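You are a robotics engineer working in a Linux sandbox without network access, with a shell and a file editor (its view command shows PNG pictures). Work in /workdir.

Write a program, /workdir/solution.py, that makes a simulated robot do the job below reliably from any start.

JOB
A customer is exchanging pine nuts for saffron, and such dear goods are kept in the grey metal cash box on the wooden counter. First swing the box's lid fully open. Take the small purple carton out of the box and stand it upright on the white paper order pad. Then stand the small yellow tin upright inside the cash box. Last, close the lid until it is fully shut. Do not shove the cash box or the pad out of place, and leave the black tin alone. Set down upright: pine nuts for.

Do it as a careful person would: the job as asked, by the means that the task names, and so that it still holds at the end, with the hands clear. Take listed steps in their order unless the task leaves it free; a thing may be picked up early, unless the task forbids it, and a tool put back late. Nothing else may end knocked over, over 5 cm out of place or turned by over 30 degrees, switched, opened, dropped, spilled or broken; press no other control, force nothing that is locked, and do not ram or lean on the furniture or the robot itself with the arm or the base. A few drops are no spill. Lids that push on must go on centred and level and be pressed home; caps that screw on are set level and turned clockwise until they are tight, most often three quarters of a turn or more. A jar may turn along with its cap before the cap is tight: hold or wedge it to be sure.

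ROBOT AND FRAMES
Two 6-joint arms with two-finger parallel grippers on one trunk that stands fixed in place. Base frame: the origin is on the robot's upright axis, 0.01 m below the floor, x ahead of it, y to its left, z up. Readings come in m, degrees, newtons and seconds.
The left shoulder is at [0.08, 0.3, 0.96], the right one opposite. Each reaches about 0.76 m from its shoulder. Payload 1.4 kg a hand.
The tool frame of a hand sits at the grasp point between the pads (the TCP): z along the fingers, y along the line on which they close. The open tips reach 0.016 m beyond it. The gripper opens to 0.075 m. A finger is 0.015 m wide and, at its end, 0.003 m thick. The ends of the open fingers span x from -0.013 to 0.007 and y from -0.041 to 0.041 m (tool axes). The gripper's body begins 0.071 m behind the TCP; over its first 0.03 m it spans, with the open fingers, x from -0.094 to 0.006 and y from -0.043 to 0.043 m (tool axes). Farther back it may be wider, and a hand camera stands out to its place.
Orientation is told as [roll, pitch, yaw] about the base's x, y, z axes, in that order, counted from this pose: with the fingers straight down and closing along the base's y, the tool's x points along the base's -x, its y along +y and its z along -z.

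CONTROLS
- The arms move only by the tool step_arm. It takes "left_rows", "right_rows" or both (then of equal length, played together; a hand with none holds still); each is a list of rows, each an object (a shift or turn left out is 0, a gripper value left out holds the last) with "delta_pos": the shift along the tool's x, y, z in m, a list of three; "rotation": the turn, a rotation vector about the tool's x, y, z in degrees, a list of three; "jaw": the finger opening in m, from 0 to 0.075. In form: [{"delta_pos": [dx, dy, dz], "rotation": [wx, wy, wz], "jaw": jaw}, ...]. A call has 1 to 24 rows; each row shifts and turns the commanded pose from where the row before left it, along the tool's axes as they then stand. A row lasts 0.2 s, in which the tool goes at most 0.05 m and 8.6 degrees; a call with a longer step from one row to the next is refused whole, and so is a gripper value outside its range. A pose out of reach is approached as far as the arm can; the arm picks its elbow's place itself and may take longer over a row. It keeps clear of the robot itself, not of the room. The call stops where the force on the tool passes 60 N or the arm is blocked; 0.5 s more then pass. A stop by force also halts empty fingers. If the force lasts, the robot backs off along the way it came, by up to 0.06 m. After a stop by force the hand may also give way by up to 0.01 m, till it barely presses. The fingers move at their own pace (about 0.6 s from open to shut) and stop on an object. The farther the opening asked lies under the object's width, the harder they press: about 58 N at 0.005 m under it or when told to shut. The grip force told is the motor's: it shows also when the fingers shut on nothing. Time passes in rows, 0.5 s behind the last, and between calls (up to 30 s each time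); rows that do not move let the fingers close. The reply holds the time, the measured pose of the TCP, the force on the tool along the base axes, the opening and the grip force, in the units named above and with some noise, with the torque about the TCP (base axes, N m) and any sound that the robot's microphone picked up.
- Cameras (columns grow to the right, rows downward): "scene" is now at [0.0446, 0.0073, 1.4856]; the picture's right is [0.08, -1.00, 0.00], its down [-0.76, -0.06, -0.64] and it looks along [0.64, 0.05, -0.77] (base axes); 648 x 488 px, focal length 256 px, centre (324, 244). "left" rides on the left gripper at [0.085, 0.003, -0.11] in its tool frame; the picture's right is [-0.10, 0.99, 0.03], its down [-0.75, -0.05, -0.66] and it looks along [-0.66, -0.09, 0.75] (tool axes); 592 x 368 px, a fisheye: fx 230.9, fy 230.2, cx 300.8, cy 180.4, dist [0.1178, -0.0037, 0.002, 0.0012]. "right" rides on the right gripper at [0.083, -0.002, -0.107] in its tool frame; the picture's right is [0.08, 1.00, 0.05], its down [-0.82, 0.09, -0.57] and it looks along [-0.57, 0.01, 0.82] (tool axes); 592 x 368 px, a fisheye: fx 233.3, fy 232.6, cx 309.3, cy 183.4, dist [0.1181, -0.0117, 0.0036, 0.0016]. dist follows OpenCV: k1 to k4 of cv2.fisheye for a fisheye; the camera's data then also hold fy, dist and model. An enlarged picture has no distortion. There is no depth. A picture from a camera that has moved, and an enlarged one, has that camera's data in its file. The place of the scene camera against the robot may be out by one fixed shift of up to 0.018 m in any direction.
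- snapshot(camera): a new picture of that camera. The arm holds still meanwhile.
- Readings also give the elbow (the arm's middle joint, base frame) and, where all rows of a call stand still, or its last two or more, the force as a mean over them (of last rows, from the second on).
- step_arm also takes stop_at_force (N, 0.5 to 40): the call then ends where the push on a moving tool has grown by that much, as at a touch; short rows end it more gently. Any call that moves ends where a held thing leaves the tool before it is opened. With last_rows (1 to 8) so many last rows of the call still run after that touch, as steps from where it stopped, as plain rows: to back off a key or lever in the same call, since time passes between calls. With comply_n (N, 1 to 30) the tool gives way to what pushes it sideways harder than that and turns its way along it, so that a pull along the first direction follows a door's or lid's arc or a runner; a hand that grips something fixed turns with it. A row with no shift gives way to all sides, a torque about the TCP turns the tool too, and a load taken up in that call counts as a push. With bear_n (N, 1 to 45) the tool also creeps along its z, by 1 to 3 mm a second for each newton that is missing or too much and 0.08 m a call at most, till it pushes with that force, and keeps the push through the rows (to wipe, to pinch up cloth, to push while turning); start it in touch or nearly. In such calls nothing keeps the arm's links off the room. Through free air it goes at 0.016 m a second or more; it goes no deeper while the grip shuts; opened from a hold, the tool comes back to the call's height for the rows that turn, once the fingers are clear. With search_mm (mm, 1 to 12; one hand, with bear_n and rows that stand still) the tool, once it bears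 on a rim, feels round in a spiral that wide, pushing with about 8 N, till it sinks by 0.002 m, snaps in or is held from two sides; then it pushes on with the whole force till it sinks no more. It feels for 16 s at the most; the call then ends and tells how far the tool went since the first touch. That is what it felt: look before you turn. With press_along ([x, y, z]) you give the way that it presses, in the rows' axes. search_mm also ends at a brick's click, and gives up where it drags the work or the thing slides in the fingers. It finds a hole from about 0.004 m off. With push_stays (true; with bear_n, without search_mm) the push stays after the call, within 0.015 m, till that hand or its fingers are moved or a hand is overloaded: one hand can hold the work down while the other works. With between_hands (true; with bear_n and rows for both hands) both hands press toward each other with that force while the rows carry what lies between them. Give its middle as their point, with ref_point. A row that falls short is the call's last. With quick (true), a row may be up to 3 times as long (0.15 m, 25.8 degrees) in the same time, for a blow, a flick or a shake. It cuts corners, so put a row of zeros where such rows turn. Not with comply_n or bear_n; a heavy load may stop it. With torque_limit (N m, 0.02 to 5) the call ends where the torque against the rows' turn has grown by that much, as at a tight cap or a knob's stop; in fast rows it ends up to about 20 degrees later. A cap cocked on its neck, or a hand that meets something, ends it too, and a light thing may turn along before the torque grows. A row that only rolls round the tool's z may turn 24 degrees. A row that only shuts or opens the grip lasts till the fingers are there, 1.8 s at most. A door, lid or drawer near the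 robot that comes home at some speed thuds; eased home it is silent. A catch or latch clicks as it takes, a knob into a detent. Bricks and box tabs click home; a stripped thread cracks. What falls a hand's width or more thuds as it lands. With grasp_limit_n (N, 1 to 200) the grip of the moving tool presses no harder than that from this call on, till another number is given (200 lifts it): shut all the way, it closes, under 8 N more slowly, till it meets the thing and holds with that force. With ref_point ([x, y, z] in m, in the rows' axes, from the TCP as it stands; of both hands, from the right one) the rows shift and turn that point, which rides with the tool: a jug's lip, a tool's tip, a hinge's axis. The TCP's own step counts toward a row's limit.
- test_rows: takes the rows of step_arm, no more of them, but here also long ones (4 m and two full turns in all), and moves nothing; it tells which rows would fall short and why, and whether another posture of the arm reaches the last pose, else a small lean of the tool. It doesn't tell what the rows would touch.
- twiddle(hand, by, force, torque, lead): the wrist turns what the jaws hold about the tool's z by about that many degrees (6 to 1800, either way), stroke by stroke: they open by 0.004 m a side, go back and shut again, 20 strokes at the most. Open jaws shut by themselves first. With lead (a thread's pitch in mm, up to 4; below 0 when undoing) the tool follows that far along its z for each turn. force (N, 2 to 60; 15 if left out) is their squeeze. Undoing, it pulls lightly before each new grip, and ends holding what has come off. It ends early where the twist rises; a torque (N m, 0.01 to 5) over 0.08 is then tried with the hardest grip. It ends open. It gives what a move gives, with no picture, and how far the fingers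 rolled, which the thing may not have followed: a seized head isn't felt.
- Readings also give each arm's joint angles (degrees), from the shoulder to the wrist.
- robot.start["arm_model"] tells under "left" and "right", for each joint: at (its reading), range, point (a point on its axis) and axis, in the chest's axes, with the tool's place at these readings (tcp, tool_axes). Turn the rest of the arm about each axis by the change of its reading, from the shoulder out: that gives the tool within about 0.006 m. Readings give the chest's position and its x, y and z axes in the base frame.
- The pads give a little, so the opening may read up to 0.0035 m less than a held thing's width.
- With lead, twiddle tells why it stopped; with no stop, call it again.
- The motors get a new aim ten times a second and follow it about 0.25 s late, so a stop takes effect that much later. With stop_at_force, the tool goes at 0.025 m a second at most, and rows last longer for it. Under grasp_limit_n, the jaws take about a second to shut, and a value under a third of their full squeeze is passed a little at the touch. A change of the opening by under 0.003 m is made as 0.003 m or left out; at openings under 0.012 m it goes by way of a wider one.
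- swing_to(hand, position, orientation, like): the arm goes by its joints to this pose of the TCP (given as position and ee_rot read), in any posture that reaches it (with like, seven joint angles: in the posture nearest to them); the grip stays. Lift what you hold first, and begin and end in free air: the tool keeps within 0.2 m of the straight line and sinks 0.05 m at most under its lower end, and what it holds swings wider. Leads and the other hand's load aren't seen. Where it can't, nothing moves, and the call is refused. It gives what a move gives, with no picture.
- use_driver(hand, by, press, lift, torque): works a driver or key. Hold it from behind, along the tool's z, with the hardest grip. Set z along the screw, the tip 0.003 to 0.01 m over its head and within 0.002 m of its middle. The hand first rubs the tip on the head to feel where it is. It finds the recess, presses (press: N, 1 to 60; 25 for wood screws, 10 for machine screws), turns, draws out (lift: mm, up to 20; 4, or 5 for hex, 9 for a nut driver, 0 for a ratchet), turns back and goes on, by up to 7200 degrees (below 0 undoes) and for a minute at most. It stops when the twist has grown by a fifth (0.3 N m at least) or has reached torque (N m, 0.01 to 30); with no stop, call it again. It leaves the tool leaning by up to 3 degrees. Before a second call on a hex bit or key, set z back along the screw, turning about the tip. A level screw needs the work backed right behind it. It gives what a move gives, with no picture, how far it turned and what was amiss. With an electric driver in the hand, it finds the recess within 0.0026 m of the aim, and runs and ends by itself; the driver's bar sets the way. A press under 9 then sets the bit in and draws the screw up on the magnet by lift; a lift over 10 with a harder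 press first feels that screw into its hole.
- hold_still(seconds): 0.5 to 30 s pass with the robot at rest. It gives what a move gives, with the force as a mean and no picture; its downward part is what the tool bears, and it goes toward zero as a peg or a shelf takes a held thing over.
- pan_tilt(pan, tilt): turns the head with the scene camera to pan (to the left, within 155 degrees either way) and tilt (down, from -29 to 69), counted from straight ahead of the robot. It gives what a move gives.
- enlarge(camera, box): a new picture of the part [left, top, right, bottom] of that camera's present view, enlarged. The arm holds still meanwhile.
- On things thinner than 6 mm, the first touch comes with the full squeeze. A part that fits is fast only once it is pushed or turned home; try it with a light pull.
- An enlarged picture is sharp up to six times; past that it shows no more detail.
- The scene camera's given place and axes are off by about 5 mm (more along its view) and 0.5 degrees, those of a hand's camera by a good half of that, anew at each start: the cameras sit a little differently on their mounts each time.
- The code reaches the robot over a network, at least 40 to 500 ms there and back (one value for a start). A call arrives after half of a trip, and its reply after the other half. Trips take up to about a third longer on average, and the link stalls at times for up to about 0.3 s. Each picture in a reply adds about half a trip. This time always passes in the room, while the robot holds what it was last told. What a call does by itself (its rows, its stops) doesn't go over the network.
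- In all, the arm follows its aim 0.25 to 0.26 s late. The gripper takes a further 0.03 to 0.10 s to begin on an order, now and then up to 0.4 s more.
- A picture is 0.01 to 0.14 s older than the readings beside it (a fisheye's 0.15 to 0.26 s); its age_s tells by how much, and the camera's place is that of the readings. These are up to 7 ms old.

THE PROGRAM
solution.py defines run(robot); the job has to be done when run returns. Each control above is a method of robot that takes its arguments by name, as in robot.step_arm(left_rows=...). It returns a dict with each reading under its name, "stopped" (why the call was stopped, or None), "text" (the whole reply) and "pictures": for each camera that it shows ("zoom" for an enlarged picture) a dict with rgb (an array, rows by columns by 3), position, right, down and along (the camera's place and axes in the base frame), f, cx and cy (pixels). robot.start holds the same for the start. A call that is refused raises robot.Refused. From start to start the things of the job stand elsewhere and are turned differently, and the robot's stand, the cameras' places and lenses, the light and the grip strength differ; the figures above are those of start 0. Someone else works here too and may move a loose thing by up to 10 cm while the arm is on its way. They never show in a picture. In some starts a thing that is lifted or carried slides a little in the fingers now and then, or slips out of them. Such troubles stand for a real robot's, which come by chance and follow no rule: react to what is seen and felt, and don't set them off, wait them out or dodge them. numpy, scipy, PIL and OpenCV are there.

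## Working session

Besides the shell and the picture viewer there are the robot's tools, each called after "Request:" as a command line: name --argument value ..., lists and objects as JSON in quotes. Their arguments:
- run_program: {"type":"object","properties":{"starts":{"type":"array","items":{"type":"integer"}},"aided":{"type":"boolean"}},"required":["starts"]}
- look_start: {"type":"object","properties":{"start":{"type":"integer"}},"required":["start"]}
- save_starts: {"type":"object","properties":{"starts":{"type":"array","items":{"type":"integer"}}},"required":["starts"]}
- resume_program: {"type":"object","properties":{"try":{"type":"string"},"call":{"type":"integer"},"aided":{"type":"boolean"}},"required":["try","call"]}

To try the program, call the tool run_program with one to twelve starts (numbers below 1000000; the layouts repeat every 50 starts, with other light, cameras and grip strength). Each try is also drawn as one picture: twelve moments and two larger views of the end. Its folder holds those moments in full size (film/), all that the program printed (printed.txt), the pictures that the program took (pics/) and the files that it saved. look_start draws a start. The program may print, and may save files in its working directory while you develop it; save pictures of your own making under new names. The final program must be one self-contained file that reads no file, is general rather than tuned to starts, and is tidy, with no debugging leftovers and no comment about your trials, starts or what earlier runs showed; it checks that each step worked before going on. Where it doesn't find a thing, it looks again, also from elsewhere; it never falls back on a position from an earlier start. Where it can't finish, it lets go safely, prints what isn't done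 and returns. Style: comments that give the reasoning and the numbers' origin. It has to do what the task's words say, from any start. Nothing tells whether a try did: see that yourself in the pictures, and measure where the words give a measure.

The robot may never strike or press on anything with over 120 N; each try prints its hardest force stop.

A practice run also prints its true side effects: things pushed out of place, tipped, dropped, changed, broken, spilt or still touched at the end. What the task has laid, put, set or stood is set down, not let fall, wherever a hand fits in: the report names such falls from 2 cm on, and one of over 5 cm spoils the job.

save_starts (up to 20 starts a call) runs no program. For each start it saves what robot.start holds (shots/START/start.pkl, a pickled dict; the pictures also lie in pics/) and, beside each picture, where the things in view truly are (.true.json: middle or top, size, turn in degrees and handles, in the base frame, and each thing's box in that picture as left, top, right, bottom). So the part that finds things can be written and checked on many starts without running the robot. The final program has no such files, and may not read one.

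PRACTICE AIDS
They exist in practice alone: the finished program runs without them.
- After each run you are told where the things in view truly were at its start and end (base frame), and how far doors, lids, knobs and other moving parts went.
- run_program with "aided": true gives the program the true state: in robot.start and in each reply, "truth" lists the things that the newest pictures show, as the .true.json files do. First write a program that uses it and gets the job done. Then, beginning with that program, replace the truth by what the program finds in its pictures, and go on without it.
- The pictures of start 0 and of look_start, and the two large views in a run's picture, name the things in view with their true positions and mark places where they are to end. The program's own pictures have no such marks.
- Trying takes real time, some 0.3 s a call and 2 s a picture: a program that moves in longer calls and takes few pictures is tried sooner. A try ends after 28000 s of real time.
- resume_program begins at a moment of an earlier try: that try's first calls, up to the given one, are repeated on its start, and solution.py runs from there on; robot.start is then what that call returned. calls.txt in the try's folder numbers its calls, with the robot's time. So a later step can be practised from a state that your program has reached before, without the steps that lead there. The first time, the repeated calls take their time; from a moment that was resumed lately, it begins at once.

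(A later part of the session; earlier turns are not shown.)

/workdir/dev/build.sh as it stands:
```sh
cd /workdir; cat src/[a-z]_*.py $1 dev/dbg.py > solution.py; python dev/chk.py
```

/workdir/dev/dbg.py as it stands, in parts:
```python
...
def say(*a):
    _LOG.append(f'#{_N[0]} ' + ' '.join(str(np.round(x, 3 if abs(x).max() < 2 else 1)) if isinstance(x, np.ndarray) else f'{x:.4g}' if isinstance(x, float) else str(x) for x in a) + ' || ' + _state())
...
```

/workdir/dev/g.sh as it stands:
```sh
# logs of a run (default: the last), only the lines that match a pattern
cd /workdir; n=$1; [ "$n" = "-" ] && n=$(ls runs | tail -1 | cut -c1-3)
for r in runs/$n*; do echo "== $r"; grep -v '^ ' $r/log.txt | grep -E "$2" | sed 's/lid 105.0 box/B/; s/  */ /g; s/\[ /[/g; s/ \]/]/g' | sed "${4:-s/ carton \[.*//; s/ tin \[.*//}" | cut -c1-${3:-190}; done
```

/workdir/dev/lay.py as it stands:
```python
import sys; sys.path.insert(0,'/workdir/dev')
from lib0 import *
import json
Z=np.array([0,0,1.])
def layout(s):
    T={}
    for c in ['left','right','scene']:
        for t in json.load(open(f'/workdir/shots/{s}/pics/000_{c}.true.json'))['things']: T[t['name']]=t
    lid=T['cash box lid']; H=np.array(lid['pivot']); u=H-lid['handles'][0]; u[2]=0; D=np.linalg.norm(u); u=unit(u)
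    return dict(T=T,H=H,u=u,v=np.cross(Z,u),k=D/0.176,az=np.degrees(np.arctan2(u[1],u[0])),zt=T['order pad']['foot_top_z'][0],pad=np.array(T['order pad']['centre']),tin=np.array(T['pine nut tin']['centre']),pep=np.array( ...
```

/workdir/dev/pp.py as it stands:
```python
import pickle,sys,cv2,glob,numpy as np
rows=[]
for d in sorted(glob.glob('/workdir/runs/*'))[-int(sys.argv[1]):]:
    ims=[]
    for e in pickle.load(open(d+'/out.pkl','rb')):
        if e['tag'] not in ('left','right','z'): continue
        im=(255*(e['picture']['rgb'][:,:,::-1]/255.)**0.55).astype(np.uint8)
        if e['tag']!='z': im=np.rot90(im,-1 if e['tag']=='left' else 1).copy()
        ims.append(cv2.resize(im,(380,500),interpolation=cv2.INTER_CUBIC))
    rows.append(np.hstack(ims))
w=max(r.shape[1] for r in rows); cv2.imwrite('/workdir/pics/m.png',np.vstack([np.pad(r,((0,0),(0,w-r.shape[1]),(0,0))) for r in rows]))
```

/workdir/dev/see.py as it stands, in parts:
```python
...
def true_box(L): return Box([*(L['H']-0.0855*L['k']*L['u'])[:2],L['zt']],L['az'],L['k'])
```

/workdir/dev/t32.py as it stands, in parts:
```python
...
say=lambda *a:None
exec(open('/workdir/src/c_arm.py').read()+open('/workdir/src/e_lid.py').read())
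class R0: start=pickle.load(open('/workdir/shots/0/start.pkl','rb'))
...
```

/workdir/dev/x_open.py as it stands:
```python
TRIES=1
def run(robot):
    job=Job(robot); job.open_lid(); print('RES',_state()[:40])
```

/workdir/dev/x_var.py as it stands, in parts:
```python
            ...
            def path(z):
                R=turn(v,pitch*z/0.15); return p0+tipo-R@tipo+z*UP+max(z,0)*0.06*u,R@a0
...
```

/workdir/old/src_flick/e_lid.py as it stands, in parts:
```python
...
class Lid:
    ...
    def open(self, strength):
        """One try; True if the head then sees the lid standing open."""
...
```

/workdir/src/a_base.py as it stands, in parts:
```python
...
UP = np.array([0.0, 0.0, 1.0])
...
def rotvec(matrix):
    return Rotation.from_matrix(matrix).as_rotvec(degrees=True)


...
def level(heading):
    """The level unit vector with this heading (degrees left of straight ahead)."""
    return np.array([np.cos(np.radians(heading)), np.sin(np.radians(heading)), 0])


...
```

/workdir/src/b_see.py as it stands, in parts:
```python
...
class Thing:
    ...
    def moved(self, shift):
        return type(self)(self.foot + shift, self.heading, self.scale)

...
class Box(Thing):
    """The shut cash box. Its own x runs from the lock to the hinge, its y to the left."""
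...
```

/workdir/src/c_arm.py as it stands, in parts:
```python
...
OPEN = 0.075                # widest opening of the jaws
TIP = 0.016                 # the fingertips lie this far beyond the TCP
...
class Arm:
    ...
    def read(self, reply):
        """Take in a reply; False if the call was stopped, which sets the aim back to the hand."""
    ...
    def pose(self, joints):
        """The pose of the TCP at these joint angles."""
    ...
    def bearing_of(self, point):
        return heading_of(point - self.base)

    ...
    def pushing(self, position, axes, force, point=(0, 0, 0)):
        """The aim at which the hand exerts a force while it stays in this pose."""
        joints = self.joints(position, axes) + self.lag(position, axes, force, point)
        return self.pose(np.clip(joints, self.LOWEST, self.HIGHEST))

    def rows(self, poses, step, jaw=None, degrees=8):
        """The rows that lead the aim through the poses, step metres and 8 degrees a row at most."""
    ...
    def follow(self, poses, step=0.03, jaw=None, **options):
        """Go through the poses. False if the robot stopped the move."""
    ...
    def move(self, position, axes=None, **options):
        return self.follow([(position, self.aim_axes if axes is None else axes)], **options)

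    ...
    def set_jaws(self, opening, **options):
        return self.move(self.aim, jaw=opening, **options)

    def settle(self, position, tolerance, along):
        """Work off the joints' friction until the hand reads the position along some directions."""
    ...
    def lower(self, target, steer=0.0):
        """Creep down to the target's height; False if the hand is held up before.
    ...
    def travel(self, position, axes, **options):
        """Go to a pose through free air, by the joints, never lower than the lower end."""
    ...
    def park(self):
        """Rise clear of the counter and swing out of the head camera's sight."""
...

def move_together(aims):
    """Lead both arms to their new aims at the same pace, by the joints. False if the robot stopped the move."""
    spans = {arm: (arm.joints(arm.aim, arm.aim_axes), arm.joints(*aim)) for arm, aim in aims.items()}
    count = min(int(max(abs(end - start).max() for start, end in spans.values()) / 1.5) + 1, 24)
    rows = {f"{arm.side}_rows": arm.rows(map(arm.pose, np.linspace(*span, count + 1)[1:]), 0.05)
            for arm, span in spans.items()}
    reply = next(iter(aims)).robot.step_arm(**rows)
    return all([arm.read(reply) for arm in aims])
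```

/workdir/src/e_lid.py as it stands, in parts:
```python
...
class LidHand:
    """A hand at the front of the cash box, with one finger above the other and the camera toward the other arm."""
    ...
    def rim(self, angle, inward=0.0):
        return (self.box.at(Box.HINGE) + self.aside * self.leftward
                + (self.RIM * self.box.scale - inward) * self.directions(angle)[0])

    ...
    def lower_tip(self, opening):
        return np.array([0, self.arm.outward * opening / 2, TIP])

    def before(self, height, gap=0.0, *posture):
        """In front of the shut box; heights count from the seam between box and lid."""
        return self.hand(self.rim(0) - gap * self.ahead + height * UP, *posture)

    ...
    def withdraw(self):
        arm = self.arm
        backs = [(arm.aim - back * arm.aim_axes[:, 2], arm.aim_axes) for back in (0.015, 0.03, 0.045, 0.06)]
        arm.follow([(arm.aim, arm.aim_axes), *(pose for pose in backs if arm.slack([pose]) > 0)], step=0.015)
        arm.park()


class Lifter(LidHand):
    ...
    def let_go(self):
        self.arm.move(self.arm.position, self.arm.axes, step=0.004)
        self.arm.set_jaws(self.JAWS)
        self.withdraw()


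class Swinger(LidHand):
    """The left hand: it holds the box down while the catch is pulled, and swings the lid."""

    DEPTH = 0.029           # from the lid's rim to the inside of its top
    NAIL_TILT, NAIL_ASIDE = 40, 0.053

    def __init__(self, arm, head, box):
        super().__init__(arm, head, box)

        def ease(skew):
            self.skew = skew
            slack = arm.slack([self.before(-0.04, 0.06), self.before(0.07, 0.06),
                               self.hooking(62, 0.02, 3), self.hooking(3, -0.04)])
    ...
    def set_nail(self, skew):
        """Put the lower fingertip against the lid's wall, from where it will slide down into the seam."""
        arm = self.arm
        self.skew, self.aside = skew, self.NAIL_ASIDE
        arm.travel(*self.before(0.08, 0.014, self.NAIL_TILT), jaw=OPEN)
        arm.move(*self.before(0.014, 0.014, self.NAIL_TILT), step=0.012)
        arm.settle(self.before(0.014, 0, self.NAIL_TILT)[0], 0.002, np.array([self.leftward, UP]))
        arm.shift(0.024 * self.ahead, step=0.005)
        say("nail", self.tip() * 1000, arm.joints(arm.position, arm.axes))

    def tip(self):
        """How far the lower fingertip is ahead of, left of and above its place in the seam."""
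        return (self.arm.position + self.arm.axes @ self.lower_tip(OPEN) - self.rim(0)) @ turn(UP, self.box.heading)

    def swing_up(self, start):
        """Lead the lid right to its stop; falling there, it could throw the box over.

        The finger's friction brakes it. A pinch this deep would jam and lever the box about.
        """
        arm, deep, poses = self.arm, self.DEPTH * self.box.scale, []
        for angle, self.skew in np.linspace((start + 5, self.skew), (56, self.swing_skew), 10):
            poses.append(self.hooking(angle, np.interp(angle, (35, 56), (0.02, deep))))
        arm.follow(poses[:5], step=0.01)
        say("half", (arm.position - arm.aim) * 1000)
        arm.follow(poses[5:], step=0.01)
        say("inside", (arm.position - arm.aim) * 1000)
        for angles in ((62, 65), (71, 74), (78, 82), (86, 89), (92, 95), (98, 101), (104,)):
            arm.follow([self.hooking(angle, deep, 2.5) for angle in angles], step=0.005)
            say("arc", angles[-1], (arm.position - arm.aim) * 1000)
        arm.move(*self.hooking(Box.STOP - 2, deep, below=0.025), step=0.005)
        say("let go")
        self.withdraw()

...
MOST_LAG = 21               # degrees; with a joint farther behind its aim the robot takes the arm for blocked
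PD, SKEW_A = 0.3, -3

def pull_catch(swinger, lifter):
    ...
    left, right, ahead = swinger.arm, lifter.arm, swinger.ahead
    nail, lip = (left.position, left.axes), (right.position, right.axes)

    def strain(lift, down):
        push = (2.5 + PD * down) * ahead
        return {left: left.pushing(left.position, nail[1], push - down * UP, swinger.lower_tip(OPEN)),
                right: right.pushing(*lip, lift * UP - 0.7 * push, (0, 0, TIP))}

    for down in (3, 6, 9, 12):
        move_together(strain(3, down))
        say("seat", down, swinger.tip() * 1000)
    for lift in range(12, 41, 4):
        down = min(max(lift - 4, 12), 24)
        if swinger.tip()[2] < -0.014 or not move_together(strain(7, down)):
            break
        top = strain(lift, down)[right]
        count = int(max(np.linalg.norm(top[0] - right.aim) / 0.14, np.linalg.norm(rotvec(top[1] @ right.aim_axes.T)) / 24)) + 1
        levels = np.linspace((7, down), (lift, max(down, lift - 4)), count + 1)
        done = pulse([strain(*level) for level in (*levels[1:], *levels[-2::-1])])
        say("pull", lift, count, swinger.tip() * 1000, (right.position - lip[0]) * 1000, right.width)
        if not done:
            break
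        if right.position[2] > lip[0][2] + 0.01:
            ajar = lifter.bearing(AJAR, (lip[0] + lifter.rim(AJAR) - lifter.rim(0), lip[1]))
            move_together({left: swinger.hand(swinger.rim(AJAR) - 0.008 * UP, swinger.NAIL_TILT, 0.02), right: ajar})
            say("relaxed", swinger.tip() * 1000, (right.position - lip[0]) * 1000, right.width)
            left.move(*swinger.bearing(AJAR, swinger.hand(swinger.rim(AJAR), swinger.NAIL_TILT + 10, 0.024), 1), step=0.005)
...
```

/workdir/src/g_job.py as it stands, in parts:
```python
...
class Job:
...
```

Request:
resume_program --try "077_start59" --call 96

```text
start 59: the program ran to its end; ended at 100 s after 4 calls; force stops 0; side effects: cash box is still touched; cash box lid is still touched; picture: runs/078_start59/film.png
truly, at the start (base frame, m): cash box lid middle [0.569, -0.012, 0.987], turned to -0.0 degrees (shut 0.0, open 105.0); saffron carton middle [0.55, -0.008, 0.94], turned 78.0 degrees; order pad middle [0.604, -0.312, 0.91], turned -43.0 degrees; pine nut tin middle [0.379, -0.145, 0.936], turned -16.0 degrees; pepper tin middle [0.388, -0.39, 0.936], turned 93.0 degrees; cash box middle [0.571, -0.012, 0.934], turned -102.0 degrees; cash register void key middle [0.611, -0.491, 1.074], slid to -0.0 (shut 0.0, open 0.004)
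truly, at the end (base frame, m): cash box lid middle [0.575, -0.011, 0.987], turned to 0.1 degrees (shut 0.0, open 105.0); saffron carton middle [0.557, -0.007, 0.94], turned 77.0 degrees; order pad middle [0.604, -0.312, 0.91], turned -43.0 degrees; pine nut tin middle [0.379, -0.145, 0.936], turned -16.0 degrees; cash box middle [0.578, -0.012, 0.934], turned -103.0 degrees; pepper tin middle [0.388, -0.39, 0.936], turned 93.0 degrees
truly, parts that move: cash box lid turns from 0 (shut) to 105 (open) degrees: -0 at the start, -0 to 0.1 on the way, 0.1 at the end; cash register void key slides from 0 (shut) to 4 (open) mm: -0 at the start, -0 to -0 on the way, -0 at the end; cash register drawer release key slides from 0 (shut) to 4 (open) mm: -0 at the start, -0 to -0 on the way, -0 at the end; cash register total key slides from 0 (shut) to 4 (open) mm: -0 at the start, -0 to -0 on the way, -0 at the end; cash register bag key slides from 0 (shut) to 4 (open) mm: -0 at the start, -0 to -0 on the way, -0 at the end; cash register juice key slides from 0 (shut) to 4 (open) mm: -0 at the start, -0 to -0 on the way, -0 at the end; cash register chestnuts key slides from 0 (shut) to 4 (open) mm: -0 at the start, -0 to -0 on the way, -0 at the end; cash register drawer slides from 0 (shut) to 240 (open) mm: 0 at the start, 0 to 0 on the way, 0 at the end
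```

Request:
resume_program --try "077_start64" --call 85

```text
start 64: the program ran to its end; ended at 82 s after 4 calls; force stops 0; side effects: cash box lid is still touched; picture: runs/079_start64/film.png
truly, at the start (base frame, m): cash box lid middle [0.555, -0.036, 0.979], turned to -0.0 degrees (shut 0.0, open 105.0); saffron carton middle [0.536, -0.038, 0.931], turned 95.0 degrees; order pad middle [0.632, -0.275, 0.902], turned 98.0 degrees; pine nut tin middle [0.487, -0.267, 0.928], turned -156.0 degrees; pepper tin middle [0.393, -0.384, 0.928], turned 119.0 degrees; cash box middle [0.558, -0.036, 0.926], turned -85.0 degrees; cash register void key middle [0.616, -0.449, 1.066], slid to -0.0 (shut 0.0, open 0.004); cash register drawer release key middle [0.613, -0.501, 1.066], slid to -0.0 (shut 0.0, open 0.004)
truly, at the end (base frame, m): cash box lid middle [0.559, -0.036, 0.979], turned to -0.0 degrees (shut 0.0, open 105.0); saffron carton middle [0.54, -0.037, 0.931], turned 94.0 degrees; order pad middle [0.632, -0.275, 0.902], turned 98.0 degrees; pine nut tin middle [0.487, -0.267, 0.928], turned -156.0 degrees; cash box middle [0.561, -0.036, 0.926], turned -86.0 degrees; pepper tin middle [0.393, -0.384, 0.928], turned 119.0 degrees
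truly, parts that move: cash box lid turns from 0 (shut) to 105 (open) degrees: -0 at the start, -0 to -0 on the way, -0 at the end; cash register void key slides from 0 (shut) to 4 (open) mm: -0 at the start, -0 to -0 on the way, -0 at the end; cash register drawer release key slides from 0 (shut) to 4 (open) mm: -0 at the start, -0 to -0 on the way, -0 at the end; cash register bag key slides from 0 (shut) to 4 (open) mm: -0 at the start, -0 to -0 on the way, -0 at the end; cash register total key slides from 0 (shut) to 4 (open) mm: -0 at the start, -0 to -0 on the way, -0 at the end; cash register juice key slides from 0 (shut) to 4 (open) mm: -0 at the start, -0 to -0 on the way, -0 at the end; cash register chestnuts key slides from 0 (shut) to 4 (open) mm: -0 at the start, -0 to -0 on the way, -0 at the end; cash register drawer slides from 0 (shut) to 240 (open) mm: 0 at the start, 0 to 0 on the way, 0 at the end
```

```bash
cd /workdir && python dev/pp.py 2
```

```text
(no output)
```

View /workdir/pics/m.png

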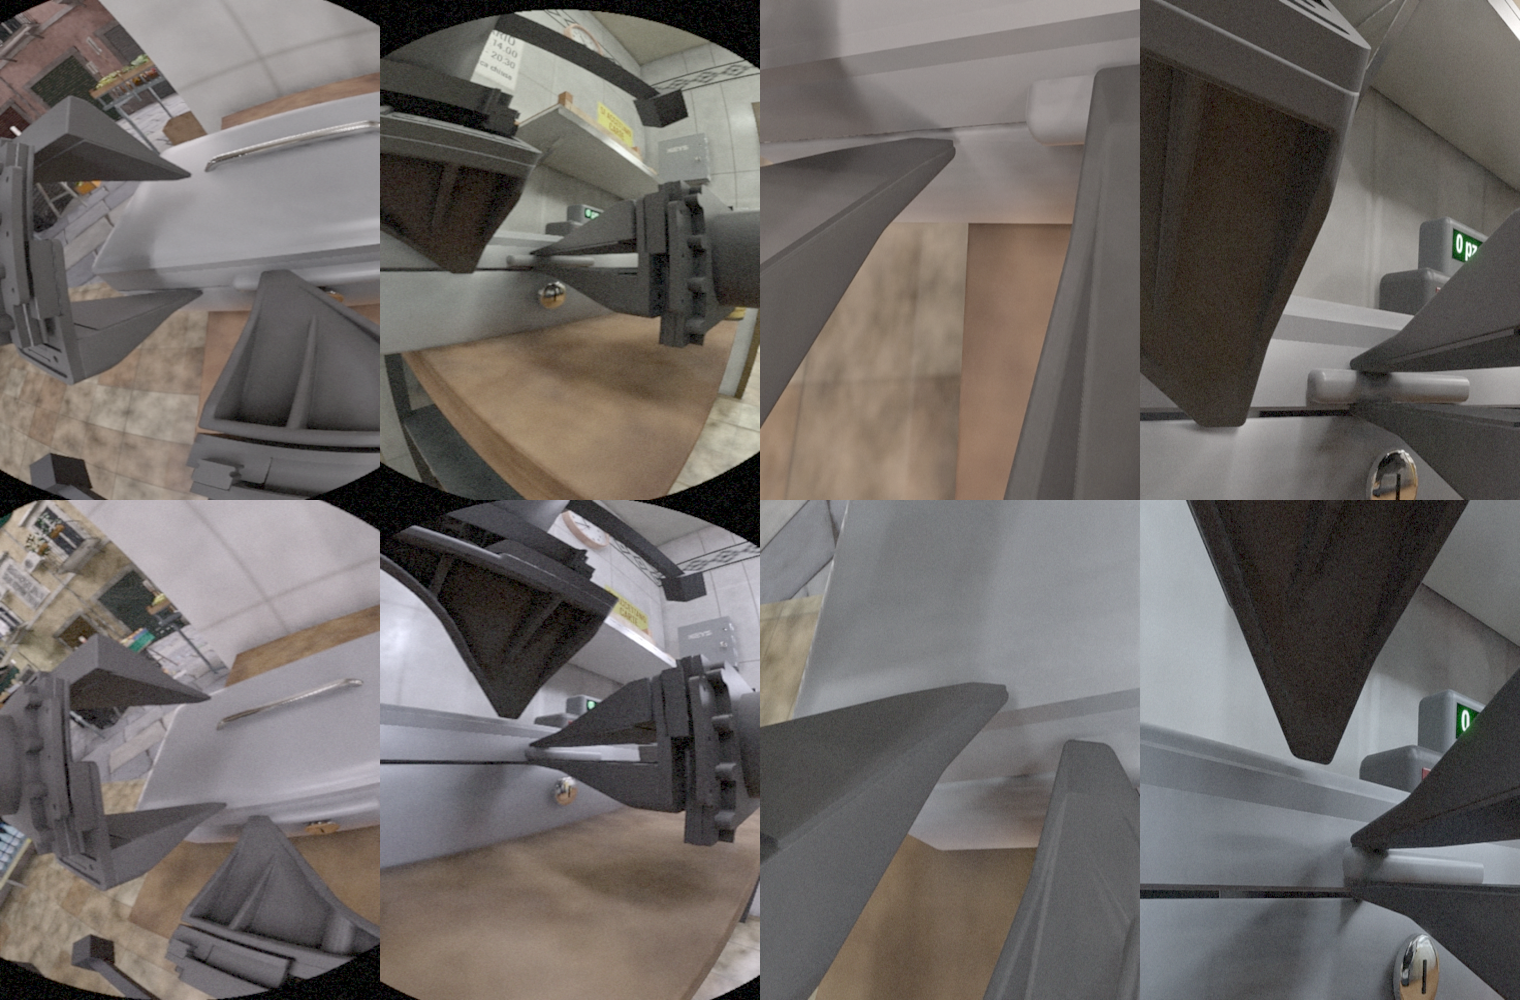

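```bash
cd /workdir && python - <<'E'
p='src/e_lid.py'; s=open(p).read()
a=s.index("        arm.travel(*self.before(0.08, 0.014"); b=s.index("        say(\"nail\"")
s=s[:a]+'''        # The fingers sag less when they point down, so the height is felt anew, on the lid's top.
        top = self.before(0.032, -0.025, self.NAIL_TILT)[0]
        arm.travel(*self.before(0.08, -0.025, self.NAIL_TILT), jaw=OPEN)
        arm.move(top + 0.015 * UP, step=0.012)
        arm.lower(top - 0.05 * UP)
        say("top", (arm.position - top) * 1000)
        self.sag = (top - arm.position)[2]
        self.box = self.box.moved(-self.sag * UP)
        arm.follow([self.before(*place, self.NAIL_TILT) for place in ((0.055, -0.025), (0.055, 0.025), (0.014, 0.025))],
                   step=0.012)
        wall = self.before(0.014, 0, self.NAIL_TILT)
        arm.settle(wall[0], 0.002, np.array([self.leftward, UP]))
        say("before nail", self.tip() * 1000)
        arm.follow([wall, arm.pushing(*wall, 2 * self.ahead - UP, self.lower_tip(OPEN))], step=0.005)
'''+s[b:]
s=s.replace("arm, deep, poses = self.arm, self.DEPTH * self.box.scale, []\n        for angle, self.skew in np.linspace((start + 5, self.skew), (56, self.swing_skew), 10):\n","arm, deep, poses = self.arm, self.DEPTH * self.box.scale, []\n        for angle, self.skew in np.linspace((start + 5, self.skew), (56, self.swing_skew), 10):\n            self.box = self.box.moved(self.sag / 10 * UP)\n")
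s=s.replace('''        return {left: left.pushing(left.position, nail[1],''','''        place = left.position - swinger.tip()[1] * swinger.leftward
        return {left: left.pushing(place, nail[1],''')
s=s.replace("(*levels[1:], *levels[-2::-1])","(*levels[1:], *levels[::-1])")
a=s.index("        top = strain(lift, down)[right]"); b=s.index("        levels =")
s=s[:a]+'''        count = 1 + int(max(max(np.linalg.norm(top[0] - arm.aim) / 0.135, np.linalg.norm(rotvec(top[1] @ arm.aim_axes.T)) / 23)
                            for arm, top in strain(lift, max(down, lift - 4)).items()))
'''+s[b:]
s=s.replace("swinger.tip()[2] < -0.014","swinger.tip()[2] < -0.018")
open(p,'w').write(s)
E
sh dev/build.sh dev/x_open.py
```

```text
(no output)
```

Request:
run_program --starts '[59,64,65]' --aided true

```text
start 59: the program ran to its end; ended at 119 s after 106 calls; force stops 0; side effects: none; picture: runs/080_start59/film.png
truly, at the start (base frame, m): cash box lid middle [0.569, -0.012, 0.987], turned to -0.0 degrees (shut 0.0, open 105.0); saffron carton middle [0.55, -0.008, 0.94], turned 78.0 degrees; order pad middle [0.604, -0.312, 0.91], turned -43.0 degrees; pine nut tin middle [0.379, -0.145, 0.936], turned -16.0 degrees; pepper tin middle [0.388, -0.39, 0.936], turned 93.0 degrees; cash box middle [0.571, -0.012, 0.934], turned -102.0 degrees; cash register void key middle [0.611, -0.491, 1.074], slid to -0.0 (shut 0.0, open 0.004)
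truly, at the end (base frame, m): cash box lid middle [0.584, -0.011, 0.987], turned to -0.0 degrees (shut 0.0, open 105.0); saffron carton middle [0.566, -0.006, 0.94], turned 74.0 degrees; order pad middle [0.604, -0.312, 0.91], turned -43.0 degrees; pine nut tin middle [0.379, -0.145, 0.936], turned -16.0 degrees; pepper tin middle [0.388, -0.39, 0.936], turned 93.0 degrees; cash register void key middle [0.611, -0.491, 1.074], slid to -0.0 (shut 0.0, open 0.004); cash register drawer release key middle [0.605, -0.543, 1.074], slid to -0.0 (shut 0.0, open 0.004); cash register total key middle [0.594, -0.646, 1.074], slid to -0.0 (shut 0.0, open 0.004); cash register bag key middle [0.661, -0.497, 1.074], slid to -0.0 (shut 0.0, open 0.004); cash register juice key middle [0.655, -0.548, 1.074], slid to -0.0 (shut 0.0, open 0.004); cash register chestnuts key middle [0.65, -0.6, 1.074], slid to -0.0 (shut 0.0, open 0.004); cash register drawer middle [0.603, -0.641, 0.94], slid to 0.0 (shut 0.0, open 0.24); cash register parsley key middle [0.644, -0.652, 1.074], slid to -0.0 (shut 0.0, open 0.004); cash register granita key middle [0.71, -0.502, 1.074], slid to -0.0 (shut 0.0, open 0.004); cash register wine key middle [0.705, -0.554, 1.074], slid to -0.0 (shut 0.0, open 0.004)
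truly, parts that move: cash box lid turns from 0 (shut) to 105 (open) degrees: -0 at the start, -0 to -0 on the way, -0 at the end; cash register void key slides from 0 (shut) to 4 (open) mm: -0 at the start, -0 to -0 on the way, -0 at the end; cash register drawer release key slides from 0 (shut) to 4 (open) mm: -0 at the start, -0 to -0 on the way, -0 at the end; cash register total key slides from 0 (shut) to 4 (open) mm: -0 at the start, -0 to -0 on the way, -0 at the end; cash register bag key slides from 0 (shut) to 4 (open) mm: -0 at the start, -0 to -0 on the way, -0 at the end; cash register juice key slides from 0 (shut) to 4 (open) mm: -0 at the start, -0 to -0 on the way, -0 at the end; cash register chestnuts key slides from 0 (shut) to 4 (open) mm: -0 at the start, -0 to -0 on the way, -0 at the end; cash register drawer slides from 0 (shut) to 240 (open) mm: 0 at the start, 0 to 0 on the way, 0 at the end
Failure('the lid does not come up')

start 64: the program ran to its end; ended at 113 s after 105 calls; force stops 0; side effects: none; picture: runs/080_start64/film.png
truly, at the start (base frame, m): cash box lid middle [0.555, -0.036, 0.979], turned to -0.0 degrees (shut 0.0, open 105.0); saffron carton middle [0.536, -0.038, 0.931], turned 95.0 degrees; order pad middle [0.632, -0.275, 0.902], turned 98.0 degrees; pine nut tin middle [0.487, -0.267, 0.928], turned -156.0 degrees; pepper tin middle [0.393, -0.384, 0.928], turned 119.0 degrees; cash box middle [0.558, -0.036, 0.926], turned -85.0 degrees; cash register void key middle [0.616, -0.449, 1.066], slid to -0.0 (shut 0.0, open 0.004); cash register drawer release key middle [0.613, -0.501, 1.066], slid to -0.0 (shut 0.0, open 0.004)
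truly, at the end (base frame, m): cash box lid middle [0.597, -0.044, 0.979], turned to -0.0 degrees (shut 0.0, open 105.0); saffron carton middle [0.577, -0.043, 0.931], turned 90.0 degrees; order pad middle [0.632, -0.275, 0.902], turned 98.0 degrees; pine nut tin middle [0.487, -0.267, 0.928], turned -156.0 degrees; cash box top [0.599, -0.044, 0.902], turned -90.0 degrees; pepper tin middle [0.393, -0.384, 0.928], turned 119.0 degrees; cash register void key middle [0.616, -0.449, 1.066], slid to -0.0 (shut 0.0, open 0.004); cash register drawer release key middle [0.613, -0.501, 1.066], slid to -0.0 (shut 0.0, open 0.004); cash register total key middle [0.607, -0.605, 1.066], slid to -0.0 (shut 0.0, open 0.004); cash register bag key middle [0.666, -0.452, 1.066], slid to -0.0 (shut 0.0, open 0.004); cash register juice key middle [0.663, -0.504, 1.066], slid to -0.0 (shut 0.0, open 0.004); cash register chestnuts key middle [0.66, -0.556, 1.066], slid to -0.0 (shut 0.0, open 0.004); cash register drawer middle [0.616, -0.599, 0.932], slid to 0.0 (shut 0.0, open 0.24); cash register parsley key middle [0.657, -0.608, 1.066], slid to -0.0 (shut 0.0, open 0.004); cash register granita key middle [0.716, -0.455, 1.066], slid to -0.0 (shut 0.0, open 0.004); cash register wine key middle [0.713, -0.507, 1.066], slid to -0.0 (shut 0.0, open 0.004)
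truly, parts that move: cash box lid turns from 0 (shut) to 105 (open) degrees: -0 at the start, -0 to -0 on the way, -0 at the end; cash register void key slides from 0 (shut) to 4 (open) mm: -0 at the start, -0 to -0 on the way, -0 at the end; cash register drawer release key slides from 0 (shut) to 4 (open) mm: -0 at the start, -0 to -0 on the way, -0 at the end; cash register bag key slides from 0 (shut) to 4 (open) mm: -0 at the start, -0 to -0 on the way, -0 at the end; cash register total key slides from 0 (shut) to 4 (open) mm: -0 at the start, -0 to -0 on the way, -0 at the end; cash register juice key slides from 0 (shut) to 4 (open) mm: -0 at the start, -0 to -0 on the way, -0 at the end; cash register chestnuts key slides from 0 (shut) to 4 (open) mm: -0 at the start, -0 to -0 on the way, -0 at the end; cash register drawer slides from 0 (shut) to 240 (open) mm: 0 at the start, 0 to 0 on the way, 0 at the end
Failure('the lid does not come up')

start 65: the program ran to its end; ended at 136 s after 116 calls; force stops 0; side effects: none; picture: runs/080_start65/film.png
truly, at the start (base frame, m): cash box lid middle [0.49, 0.125, 0.976], turned to -0.0 degrees (shut 0.0, open 105.0); saffron carton middle [0.472, 0.125, 0.934], turned 89.0 degrees; order pad middle [0.599, -0.167, 0.904], turned -144.0 degrees; pine nut tin middle [0.432, -0.126, 0.931], turned -48.0 degrees; pepper tin middle [0.408, -0.267, 0.931], turned 105.0 degrees; cash box middle [0.492, 0.125, 0.927], turned -91.0 degrees; cash register drawer middle [0.648, -0.487, 0.934], slid to 0.0 (shut 0.0, open 0.24); cash register void key middle [0.627, -0.338, 1.069], slid to -0.0 (shut 0.0, open 0.004); cash register drawer release key middle [0.631, -0.39, 1.069], slid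 to -0.0 (shut 0.0, open 0.004); cash register total key middle [0.64, -0.494, 1.069], slid to -0.0 (shut 0.0, open 0.004); cash register bag key middle [0.676, -0.334, 1.069], slid to -0.0 (shut 0.0, open 0.004); cash register juice key middle [0.681, -0.386, 1.069], slid to -0.0 (shut 0.0, open 0.004); cash register chestnuts key middle [0.685, -0.437, 1.069], slid to -0.0 (shut 0.0, open 0.004)
truly, at the end (base frame, m): cash box lid middle [0.522, 0.137, 0.976], turned to -0.0 degrees (shut 0.0, open 105.0); saffron carton middle [0.504, 0.141, 0.934], turned 78.0 degrees; order pad middle [0.599, -0.167, 0.904], turned -144.0 degrees; pine nut tin middle [0.432, -0.126, 0.931], turned -48.0 degrees; pepper tin middle [0.408, -0.267, 0.931], turned 105.0 degrees; cash register drawer release key middle [0.631, -0.39, 1.069], slid to -0.0 (shut 0.0, open 0.004); cash register void key middle [0.627, -0.338, 1.069], slid to -0.0 (shut 0.0, open 0.004); cash register total key middle [0.64, -0.494, 1.069], slid to -0.0 (shut 0.0, open 0.004); cash register juice key middle [0.681, -0.386, 1.069], slid to -0.0 (shut 0.0, open 0.004); cash register chestnuts key middle [0.685, -0.437, 1.069], slid to -0.0 (shut 0.0, open 0.004); cash register bag key middle [0.676, -0.334, 1.069], slid to -0.0 (shut 0.0, open 0.004); cash register drawer middle [0.648, -0.487, 0.934], slid to 0.0 (shut 0.0, open 0.24); cash register parsley key middle [0.69, -0.489, 1.069], slid to -0.0 (shut 0.0, open 0.004); cash box middle [0.524, 0.136, 0.927], turned -102.0 degrees
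truly, parts that move: cash box lid turns from 0 (shut) to 105 (open) degrees: -0 at the start, -0 to 0.1 on the way, -0 at the end; cash register drawer slides from 0 (shut) to 240 (open) mm: 0 at the start, 0 to 0 on the way, 0 at the end; cash register void key slides from 0 (shut) to 4 (open) mm: -0 at the start, -0 to -0 on the way, -0 at the end; cash register drawer release key slides from 0 (shut) to 4 (open) mm: -0 at the start, -0 to -0 on the way, -0 at the end; cash register total key slides from 0 (shut) to 4 (open) mm: -0 at the start, -0 to -0 on the way, -0 at the end; cash register bag key slides from 0 (shut) to 4 (open) mm: -0 at the start, -0 to -0 on the way, -0 at the end; cash register juice key slides from 0 (shut) to 4 (open) mm: -0 at the start, -0 to -0 on the way, -0 at the end; cash register chestnuts key slides from 0 (shut) to 4 (open) mm: -0 at the start, -0 to -0 on the way, -0 at the end
Failure('the lid does not come up')
```

```bash
cd /workdir && sh dev/g.sh - 'gone|lip|top|nail|seat|pull|relax|propp|half|inside|let go|pushed|!!|Fail|Error|Refused' 170
```

```text
== runs/080_start59
#78 lip 0.0085 [1.6 6.3 -0.] || lid 0.0 box 6,0 y-1 t0
#87 top [1.4 -1.1 -5.5] || lid -0.0 box 6,0 y-1 t0
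#90 before nail [-26.3 0.1 14.4] || lid -0.0 box 6,0 y-1 t0
#91 nail [4.1 1.1 15.3] [-25.9 18.4 86.9 33.9 5.8 -96.5] || lid -0.0 box 6,0 y-1 t0
#92 seat 3 [10.1 5.2 12.1] || lid 0.0 box 6,0 y-1 t0
#93 seat 6 [9.4 10.2 -11.4] || lid 0.0 box 6,0 y-1 t0
#94 seat 9 [11. 10.3 -18.4] || lid -0.0 box 6,0 y-1 t0
#95 seat 12 [11. 10.8 -20.7] || lid -0.0 box 6,0 y-1 t0
#101 lifter gone [2.6 4.5 4.] || lid -0.0 box 16,0 y-4 t0
#104 pushed [16.7 8.3 0.] || lid -0.0 box 16,0 y-4 t0
<run_path>.Failure: the lid does not come up
== runs/080_start64
#76 lip 0.0081 [0.124 1.822 1.021] || lid 0.0 box 4,0 y-1 t0
#85 top [0.6 0.7 -4.2] || lid -0.0 box 4,0 y-1 t0
#88 before nail [-24.6 0.2 15.5] || lid 0.0 box 4,0 y-1 t0
#89 nail [4.7 4.8 12.8] [-36.2 18.7 88.3 36.1 18.7 -112.2] || lid 0.0 box 4,0 y-1 t0
#90 seat 3 [4.8 9.4 2.3] || lid 0.0 box 4,0 y-1 t0
#91 seat 6 [4.1 10.2 -3.2] || lid 0.0 box 4,0 y-1 t0
#92 seat 9 [5.7 14.2 -18.4] || lid -0.0 box 4,0 y-1 t0
#93 seat 12 [5.5 14.1 -20.9] || lid -0.0 box 4,0 y-1 t0
#99 lifter gone [3.4 7.7 -2.] || lid -0.0 box 41,-8 y-5 t0
#103 pushed [16.7 -15. 0.] || lid -0.0 box 41,-8 y-5 t0
<run_path>.Failure: the lid does not come up
== runs/080_start65
#87 lip 0.0081 [1.1 5. -0.8] || lid 0.0 box 7,2 y-1 t1
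#98 top [-2. 0.7 -7.9] || lid 0.0 box 7,2 y-1 t1
#99 before nail [-26.7 0.6 14.6] || lid 0.0 box 8,2 y-1 t1
#100 nail [2.9 1. 15.5] [-16.6 -9.8 119.2 30.5 9.9 -101.5] || lid 0.0 box 8,2 y-1 t1
#101 seat 3 [8.4 3.7 15.3] || lid 0.1 box 8,2 y-1 t1
#102 seat 6 [7.5 6.9 2.7] || lid 0.1 box 8,2 y-1 t1
#103 seat 9 [1.9 9.6 -14.3] || lid 0.0 box 8,2 y-1 t1
#104 seat 12 [2.8 9.2 -18.8] || lid 0.0 box 8,2 y-1 t0
#110 lifter gone [1.7 2.6 9.8] || lid -0.0 box 32,11 y-11 t0
#114 pushed [31.7 28.3 0.] || lid -0.0 box 32,11 y-11 t0
<run_path>.Failure: the lid does not come up
```

```bash
cd /workdir && python - <<'E'
p='src/e_lid.py'; s=open(p).read()
s=s.replace('''    for down in (3, 6, 9, 12):
        move_together(strain(3, down))
        say("seat", down, swinger.tip() * 1000)
''','''    for down in (2, 4, 5, 6, 7, 8, 9, 10, 12):
        move_together(strain(2, down), 0.25)
        say("seat", down, swinger.tip() * 1000, float(left.axes[2, 1] * -75))
''')
s=s.replace("push = (2.5 + PD * down) * ahead","push = (4.5 + PD * down) * ahead").replace("PD, SKEW_A = 0.3, -3","PD, SKEW_A = 0.2, -3").replace("NAIL_TILT, NAIL_ASIDE = 40, 0.053","NAIL_TILT, NAIL_ASIDE = 44, 0.052")
s=s.replace('''        self.arm.set_jaws(self.JAWS)
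        self.withdraw()
''','''        self.arm.set_jaws(self.JAWS)
        say("gone 1")
        # The camera lies under the other hand and has to come out sideways.
        arm = self.arm
        homeward = -level(arm.bearing_of(arm.aim))
        back = arm.aim - 0.02 * self.ahead + 0.02 * homeward
        arm.follow([(back, arm.aim_axes)], step=0.01)
        joints = arm.joints([*back[:2], self.rim(0)[2] + 0.075], arm.aim_axes)
        arm.follow([arm.pose(joints - [swing * arm.outward, 0, 0, 0, 0, 0]) for swing in (2, 7, 12)], step=0.015)
        say("gone 2")
        arm.park()
''')
s=s.replace("[*back[:2], self.rim(0)[2] + 0.075]","np.array([*back[:2], self.rim(0)[2] + 0.075])")
open(p,'w').write(s)
p='src/c_arm.py'; s=open(p).read()
s=s.replace("def move_together(aims):","def move_together(aims, degrees=1.5):").replace("/ 1.5) + 1, 24)","/ degrees) + 1, 24)")
open(p,'w').write(s)
E
sh dev/build.sh dev/x_open.py
```

```text
(no output)
```

Request:
run_program --starts '[64,65]' --aided true

```text
start 64: the program ran to its end; ended at 116 s after 114 calls; force stops 0; side effects: cash box is still touched; cash box lid is still touched; picture: runs/081_start64/film.png
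truly, at the start (base frame, m): cash box lid middle [0.555, -0.036, 0.979], turned to -0.0 degrees (shut 0.0, open 105.0); saffron carton middle [0.536, -0.038, 0.931], turned 95.0 degrees; order pad middle [0.632, -0.275, 0.902], turned 98.0 degrees; pine nut tin middle [0.487, -0.267, 0.928], turned -156.0 degrees; pepper tin middle [0.393, -0.384, 0.928], turned 119.0 degrees; cash box middle [0.558, -0.036, 0.926], turned -85.0 degrees; cash register void key middle [0.616, -0.449, 1.066], slid to -0.0 (shut 0.0, open 0.004); cash register drawer release key middle [0.613, -0.501, 1.066], slid to -0.0 (shut 0.0, open 0.004)
truly, at the end (base frame, m): cash box lid middle [0.56, -0.036, 0.98], turned to 0.1 degrees (shut 0.0, open 105.0); saffron carton middle [0.541, -0.037, 0.931], turned 94.0 degrees; order pad middle [0.632, -0.275, 0.902], turned 98.0 degrees; pine nut tin middle [0.487, -0.267, 0.928], turned -156.0 degrees; cash box middle [0.562, -0.036, 0.926], turned -86.0 degrees; pepper tin middle [0.393, -0.384, 0.928], turned 119.0 degrees
truly, parts that move: cash box lid turns from 0 (shut) to 105 (open) degrees: -0 at the start, -0 to 0.1 on the way, 0.1 at the end; cash register void key slides from 0 (shut) to 4 (open) mm: -0 at the start, -0 to -0 on the way, -0 at the end; cash register drawer release key slides from 0 (shut) to 4 (open) mm: -0 at the start, -0 to -0 on the way, -0 at the end; cash register bag key slides from 0 (shut) to 4 (open) mm: -0 at the start, -0 to -0 on the way, -0 at the end; cash register total key slides from 0 (shut) to 4 (open) mm: -0 at the start, -0 to -0 on the way, -0 at the end; cash register juice key slides from 0 (shut) to 4 (open) mm: -0 at the start, -0 to -0 on the way, -0 at the end; cash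 register chestnuts key slides from 0 (shut) to 4 (open) mm: -0 at the start, -0 to -0 on the way, -0 at the end; cash register drawer slides from 0 (shut) to 240 (open) mm: 0 at the start, 0 to 0 on the way, 0 at the end
Refused('give rows for one hand, or as many for the one as for the other')

start 65: the program ran to its end; ended at 172 s after 140 calls; force stops 0; side effects: none; picture: runs/081_start65/film.png
truly, at the start (base frame, m): cash box lid middle [0.49, 0.125, 0.976], turned to -0.0 degrees (shut 0.0, open 105.0); saffron carton middle [0.472, 0.125, 0.934], turned 89.0 degrees; order pad middle [0.599, -0.167, 0.904], turned -144.0 degrees; pine nut tin middle [0.432, -0.126, 0.931], turned -48.0 degrees; pepper tin middle [0.408, -0.267, 0.931], turned 105.0 degrees; cash box middle [0.492, 0.125, 0.927], turned -91.0 degrees; cash register drawer middle [0.648, -0.487, 0.934], slid to 0.0 (shut 0.0, open 0.24); cash register void key middle [0.627, -0.338, 1.069], slid to -0.0 (shut 0.0, open 0.004); cash register drawer release key middle [0.631, -0.39, 1.069], slid to -0.0 (shut 0.0, open 0.004); cash register total key middle [0.64, -0.494, 1.069], slid to -0.0 (shut 0.0, open 0.004); cash register bag key middle [0.676, -0.334, 1.069], slid to -0.0 (shut 0.0, open 0.004); cash register juice key middle [0.681, -0.386, 1.069], slid to -0.0 (shut 0.0, open 0.004); cash register chestnuts key middle [0.685, -0.437, 1.069], slid to -0.0 (shut 0.0, open 0.004)
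truly, at the end (base frame, m): cash box lid middle [0.445, 0.121, 0.976], turned to -0.0 degrees (shut 0.0, open 105.0); saffron carton middle [0.457, 0.064, 0.934], turned 98.0 degrees; order pad middle [0.599, -0.167, 0.904], turned -144.0 degrees; pine nut tin middle [0.432, -0.126, 0.931], turned -48.0 degrees; cash box top [0.447, 0.121, 0.904], turned -84.0 degrees; pepper tin middle [0.408, -0.267, 0.931], turned 105.0 degrees; cash register drawer release key middle [0.631, -0.39, 1.069], slid to -0.0 (shut 0.0, open 0.004); cash register void key middle [0.627, -0.338, 1.069], slid to -0.0 (shut 0.0, open 0.004); cash register total key middle [0.64, -0.494, 1.069], slid to -0.0 (shut 0.0, open 0.004); cash box middle [0.447, 0.121, 0.927], turned -84.0 degrees; cash register drawer middle [0.648, -0.487, 0.934], slid to 0.0 (shut 0.0, open 0.24); cash register juice key middle [0.681, -0.386, 1.069], slid to -0.0 (shut 0.0, open 0.004); cash register chestnuts key middle [0.685, -0.437, 1.069], slid to -0.0 (shut 0.0, open 0.004); cash register bag key middle [0.676, -0.334, 1.069], slid to -0.0 (shut 0.0, open 0.004); cash register parsley key middle [0.69, -0.489, 1.069], slid to -0.0 (shut 0.0, open 0.004)
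truly, parts that move: cash box lid turns from 0 (shut) to 105 (open) degrees: -0 at the start, -0 to 0.2 on the way, -0 at the end; cash register drawer slides from 0 (shut) to 240 (open) mm: 0 at the start, 0 to 0 on the way, 0 at the end; cash register void key slides from 0 (shut) to 4 (open) mm: -0 at the start, -0 to -0 on the way, -0 at the end; cash register drawer release key slides from 0 (shut) to 4 (open) mm: -0 at the start, -0 to -0 on the way, -0 at the end; cash register total key slides from 0 (shut) to 4 (open) mm: -0 at the start, -0 to -0 on the way, -0 at the end; cash register bag key slides from 0 (shut) to 4 (open) mm: -0 at the start, -0 to -0 on the way, -0 at the end; cash register juice key slides from 0 (shut) to 4 (open) mm: -0 at the start, -0 to -0 on the way, -0 at the end; cash register chestnuts key slides from 0 (shut) to 4 (open) mm: -0 at the start, -0 to -0 on the way, -0 at the end
Failure('the lid does not come up')
```

```bash
cd /workdir && sh dev/g.sh - 'gone|top|nail|seat|pull|relax|propp|half|inside|let go|pushed|!!|Fail|Error|Refused' 170
```

```text
== runs/081_start64
#87 top [1.4 0.4 -3.7] || lid -0.0 box 4,0 y-1 t0
#90 before nail [-24.9 0.9 13.6] || lid -0.0 box 4,0 y-1 t0
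#91 nail [5.1 4.7 14.2] [-37. 16.2 93.2 30.1 20.5 -111.6] || lid -0.0 box 4,0 y-1 t0
#92 seat 2 [7.6 6. 11.9] 52.55 || lid 0.0 box 4,0 y-1 t0
#93 seat 4 [6.2 9.8 -1.9] 50.71 || lid 0.0 box 4,0 y-1 t0
#94 seat 5 [5.8 9.6 -2.5] 51.3 || lid 0.0 box 4,0 y-1 t0
#95 seat 6 [5.8 9.7 -2.9] 51.49 || lid 0.0 box 4,0 y-1 t0
#96 seat 7 [5.7 9.7 -3.1] 51.78 || lid 0.0 box 4,0 y-1 t0
#97 seat 8 [5.6 9.8 -3.9] 51.68 || lid 0.0 box 4,0 y-1 t0
#98 seat 9 [5.5 9.8 -4.3] 51.68 || lid 0.0 box 4,0 y-1 t0
#99 seat 10 [5.2 9.7 -4.6] 51.59 || lid 0.0 box 4,0 y-1 t0
#100 seat 12 [4.9 9.8 -5.2] 51.68 || lid 0.0 box 4,0 y-1 t0
#102 pull 12 1 [4.9 9.8 -5.2] [-1.5 1. 3.9] 0.0084 || lid 0.1 box 4,0 y-1 t0
#104 pull 16 1 [4.9 9.8 -5.2] [-1.4 1. 3.7] 0.0084 || lid 0.1 box 4,0 y-1 t0
#106 pull 20 2 [5. 9.9 -5.2] [-1.4 1. 3.8] 0.0084 || lid 0.1 box 4,0 y-1 t0
#108 pull 24 2 [5. 9.9 -5.2] [-1.4 1. 3.8] 0.0084 || lid 0.1 box 4,0 y-1 t0
#110 pull 28 2 [4.9 9.7 -5.1] [-1.5 1.1 3.8] 0.0084 || lid 0.1 box 4,0 y-1 t0
#112 pull 32 2 [4.9 9.7 -5.2] [-1.5 1.1 3.8] 0.0084 || lid 0.1 box 4,0 y-1 t0
Refused: give rows for one hand, or as many for the one as for the other
== runs/081_start65
#98 top [-0.4 0.5 -6.3] || lid 0.0 box 8,2 y0 t0
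#100 before nail [-26. 0.1 12.7] || lid 0.0 box 8,2 y0 t0
#101 nail [2.1 1.8 13.9] [-17.3 -12.4 123.5 25.5 11.2 -101.5] || lid 0.0 box 8,2 y0 t0
#102 seat 2 [11.5 3.2 18.6] 54.49 || lid 0.0 box 8,2 y0 t0
#103 seat 4 [9.9 5.6 10.2] 52.09 || lid 0.1 box 8,2 y0 t0
#104 seat 5 [8.9 6. 1.3] 51.23 || lid 0.1 box 8,2 y0 t0
#105 seat 6 [8.7 6. -0.2] 51.9 || lid 0.1 box 8,2 y0 t0
#106 seat 7 [8.4 5.9 -0.6] 52.18 || lid 0.1 box 8,2 y0 t0
#107 seat 8 [7.9 5.9 -0.6] 52.37 || lid 0.1 box 8,2 y0 t0
#108 seat 9 [7.9 5.8 -0.7] 52.37 || lid 0.1 box 8,2 y0 t0
#109 seat 10 [7.6 6.1 -1.3] 52.37 || lid 0.1 box 8,2 y0 t0
#110 seat 12 [7.3 5.9 -1.8] 52.47 || lid 0.1 box 8,2 y0 t0
#112 pull 12 1 [7.4 5.5 -2.] [-2.1 2.1 2.5] 0.0077 || lid 0.2 box 8,2 y0 t0
#114 pull 16 1 [7.4 5.4 -2.] [-1.8 1.4 5.2] 0.0077 || lid 0.2 box 8,2 y0 t0
#116 pull 20 2 [7.5 5.8 -2.1] [-1.9 1.5 4.8] 0.0077 || lid 0.2 box 8,2 y0 t0
#118 pull 24 2 [7.2 5.5 -2.3] [-2. 1.5 4.8] 0.0077 || lid 0.2 box 8,2 y0 t0
#120 pull 28 2 [7.2 5.7 -2.4] [-1.9 1.4 4.8] 0.0077 || lid 0.2 box 8,2 y0 t0
#122 pull 32 3 [7.2 5.7 -2.4] [-1.9 1.4 4.8] 0.0077 || lid 0.2 box 8,2 y0 t0
#124 pull 36 3 [7.3 5.7 -2.4] [-1.8 1.4 4.8] 0.0077 || lid 0.2 box 8,2 y0 t0
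#126 pull 40 3 [7.2 5.7 -2.4] [-1.8 1.4 4.8] 0.0077 || lid 0.2 box 8,2 y0 t0
#129 gone 1 || lid 0.0 box 10,2 y-1 t0
#131 gone 2 || lid -0.0 box -45,-4 y7 t0
#134 lifter gone [23.9 -6. 64.7] || lid -0.0 box -45,-4 y7 t0
#138 pushed [-41.7 -15. 0.] || lid -0.0 box -45,-4 y7 t0
<run_path>.Failure: the lid does not come up
```

```bash
cd /workdir && python - <<'E'
import sys; sys.path.insert(0,'dev')
from see import *
B=[true_box(layout(s)) for s in range(50)]
open('dev/x_boxes.py','w').write('BOXES=[Box(b[:3],b[3],b[4]) for b in '+str([[round(float(x),3) for x in (*b.foot,b.heading,b.scale)] for b in B])+']\n')
E
cat > dev/x_test.py <<'E'
def trial(robot,job,box,sb,sa,ta,ya,yb=0.018,tb=85,show=False):
    L,R=job.left,job.right; keep=[(a.aim,a.aim_axes) for a in (L,R)]
    a=LidHand(L,None,box); b=LidHand(R,None,box); a.skew,a.aside,b.skew,b.aside=sa,ya,sb,yb; u=a.ahead
    nail,lip=a.before(0,0,ta),b.before(0.006,0,tb,0,0); seq=[(a.before(0.08,0,ta),b.before(0.006,0.03,tb,0,0)),(nail,lip)]; lv=[(2,6),(3,12)]+[(l,max(12,l-4)) for l in range(6,41,2)]
    for l,d in lv:
        P=(4.5+0.2*d)*u; seq.append((L.pushing(*nail,P-d*UP,a.lower_tip(OPEN)),R.pushing(*lip,l*UP-0.7*P,(0,0,TIP))))
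    t=robot.test_rows(left_rows=L.rows([s[0] for s in seq],9,None,999),right_rows=R.rows([s[1] for s in seq],9,None,999))['text']
    for arm,k in zip((L,R),keep): arm.aim,arm.aim_axes=k
    return t
def run(robot):
    job=Job(robot); job.right.park(); job.left.park()
    for n,sb,sa in ((15,2,-1),(15,2,-30),(14,-10,-13),(14,-10,-40)):
        say(n,sb,sa,trial(robot,job,BOXES[n],sb,sa,44,0.052)[:900])
E
sh dev/build.sh "dev/x_boxes.py dev/x_test.py"
```

```text
(no output)
```

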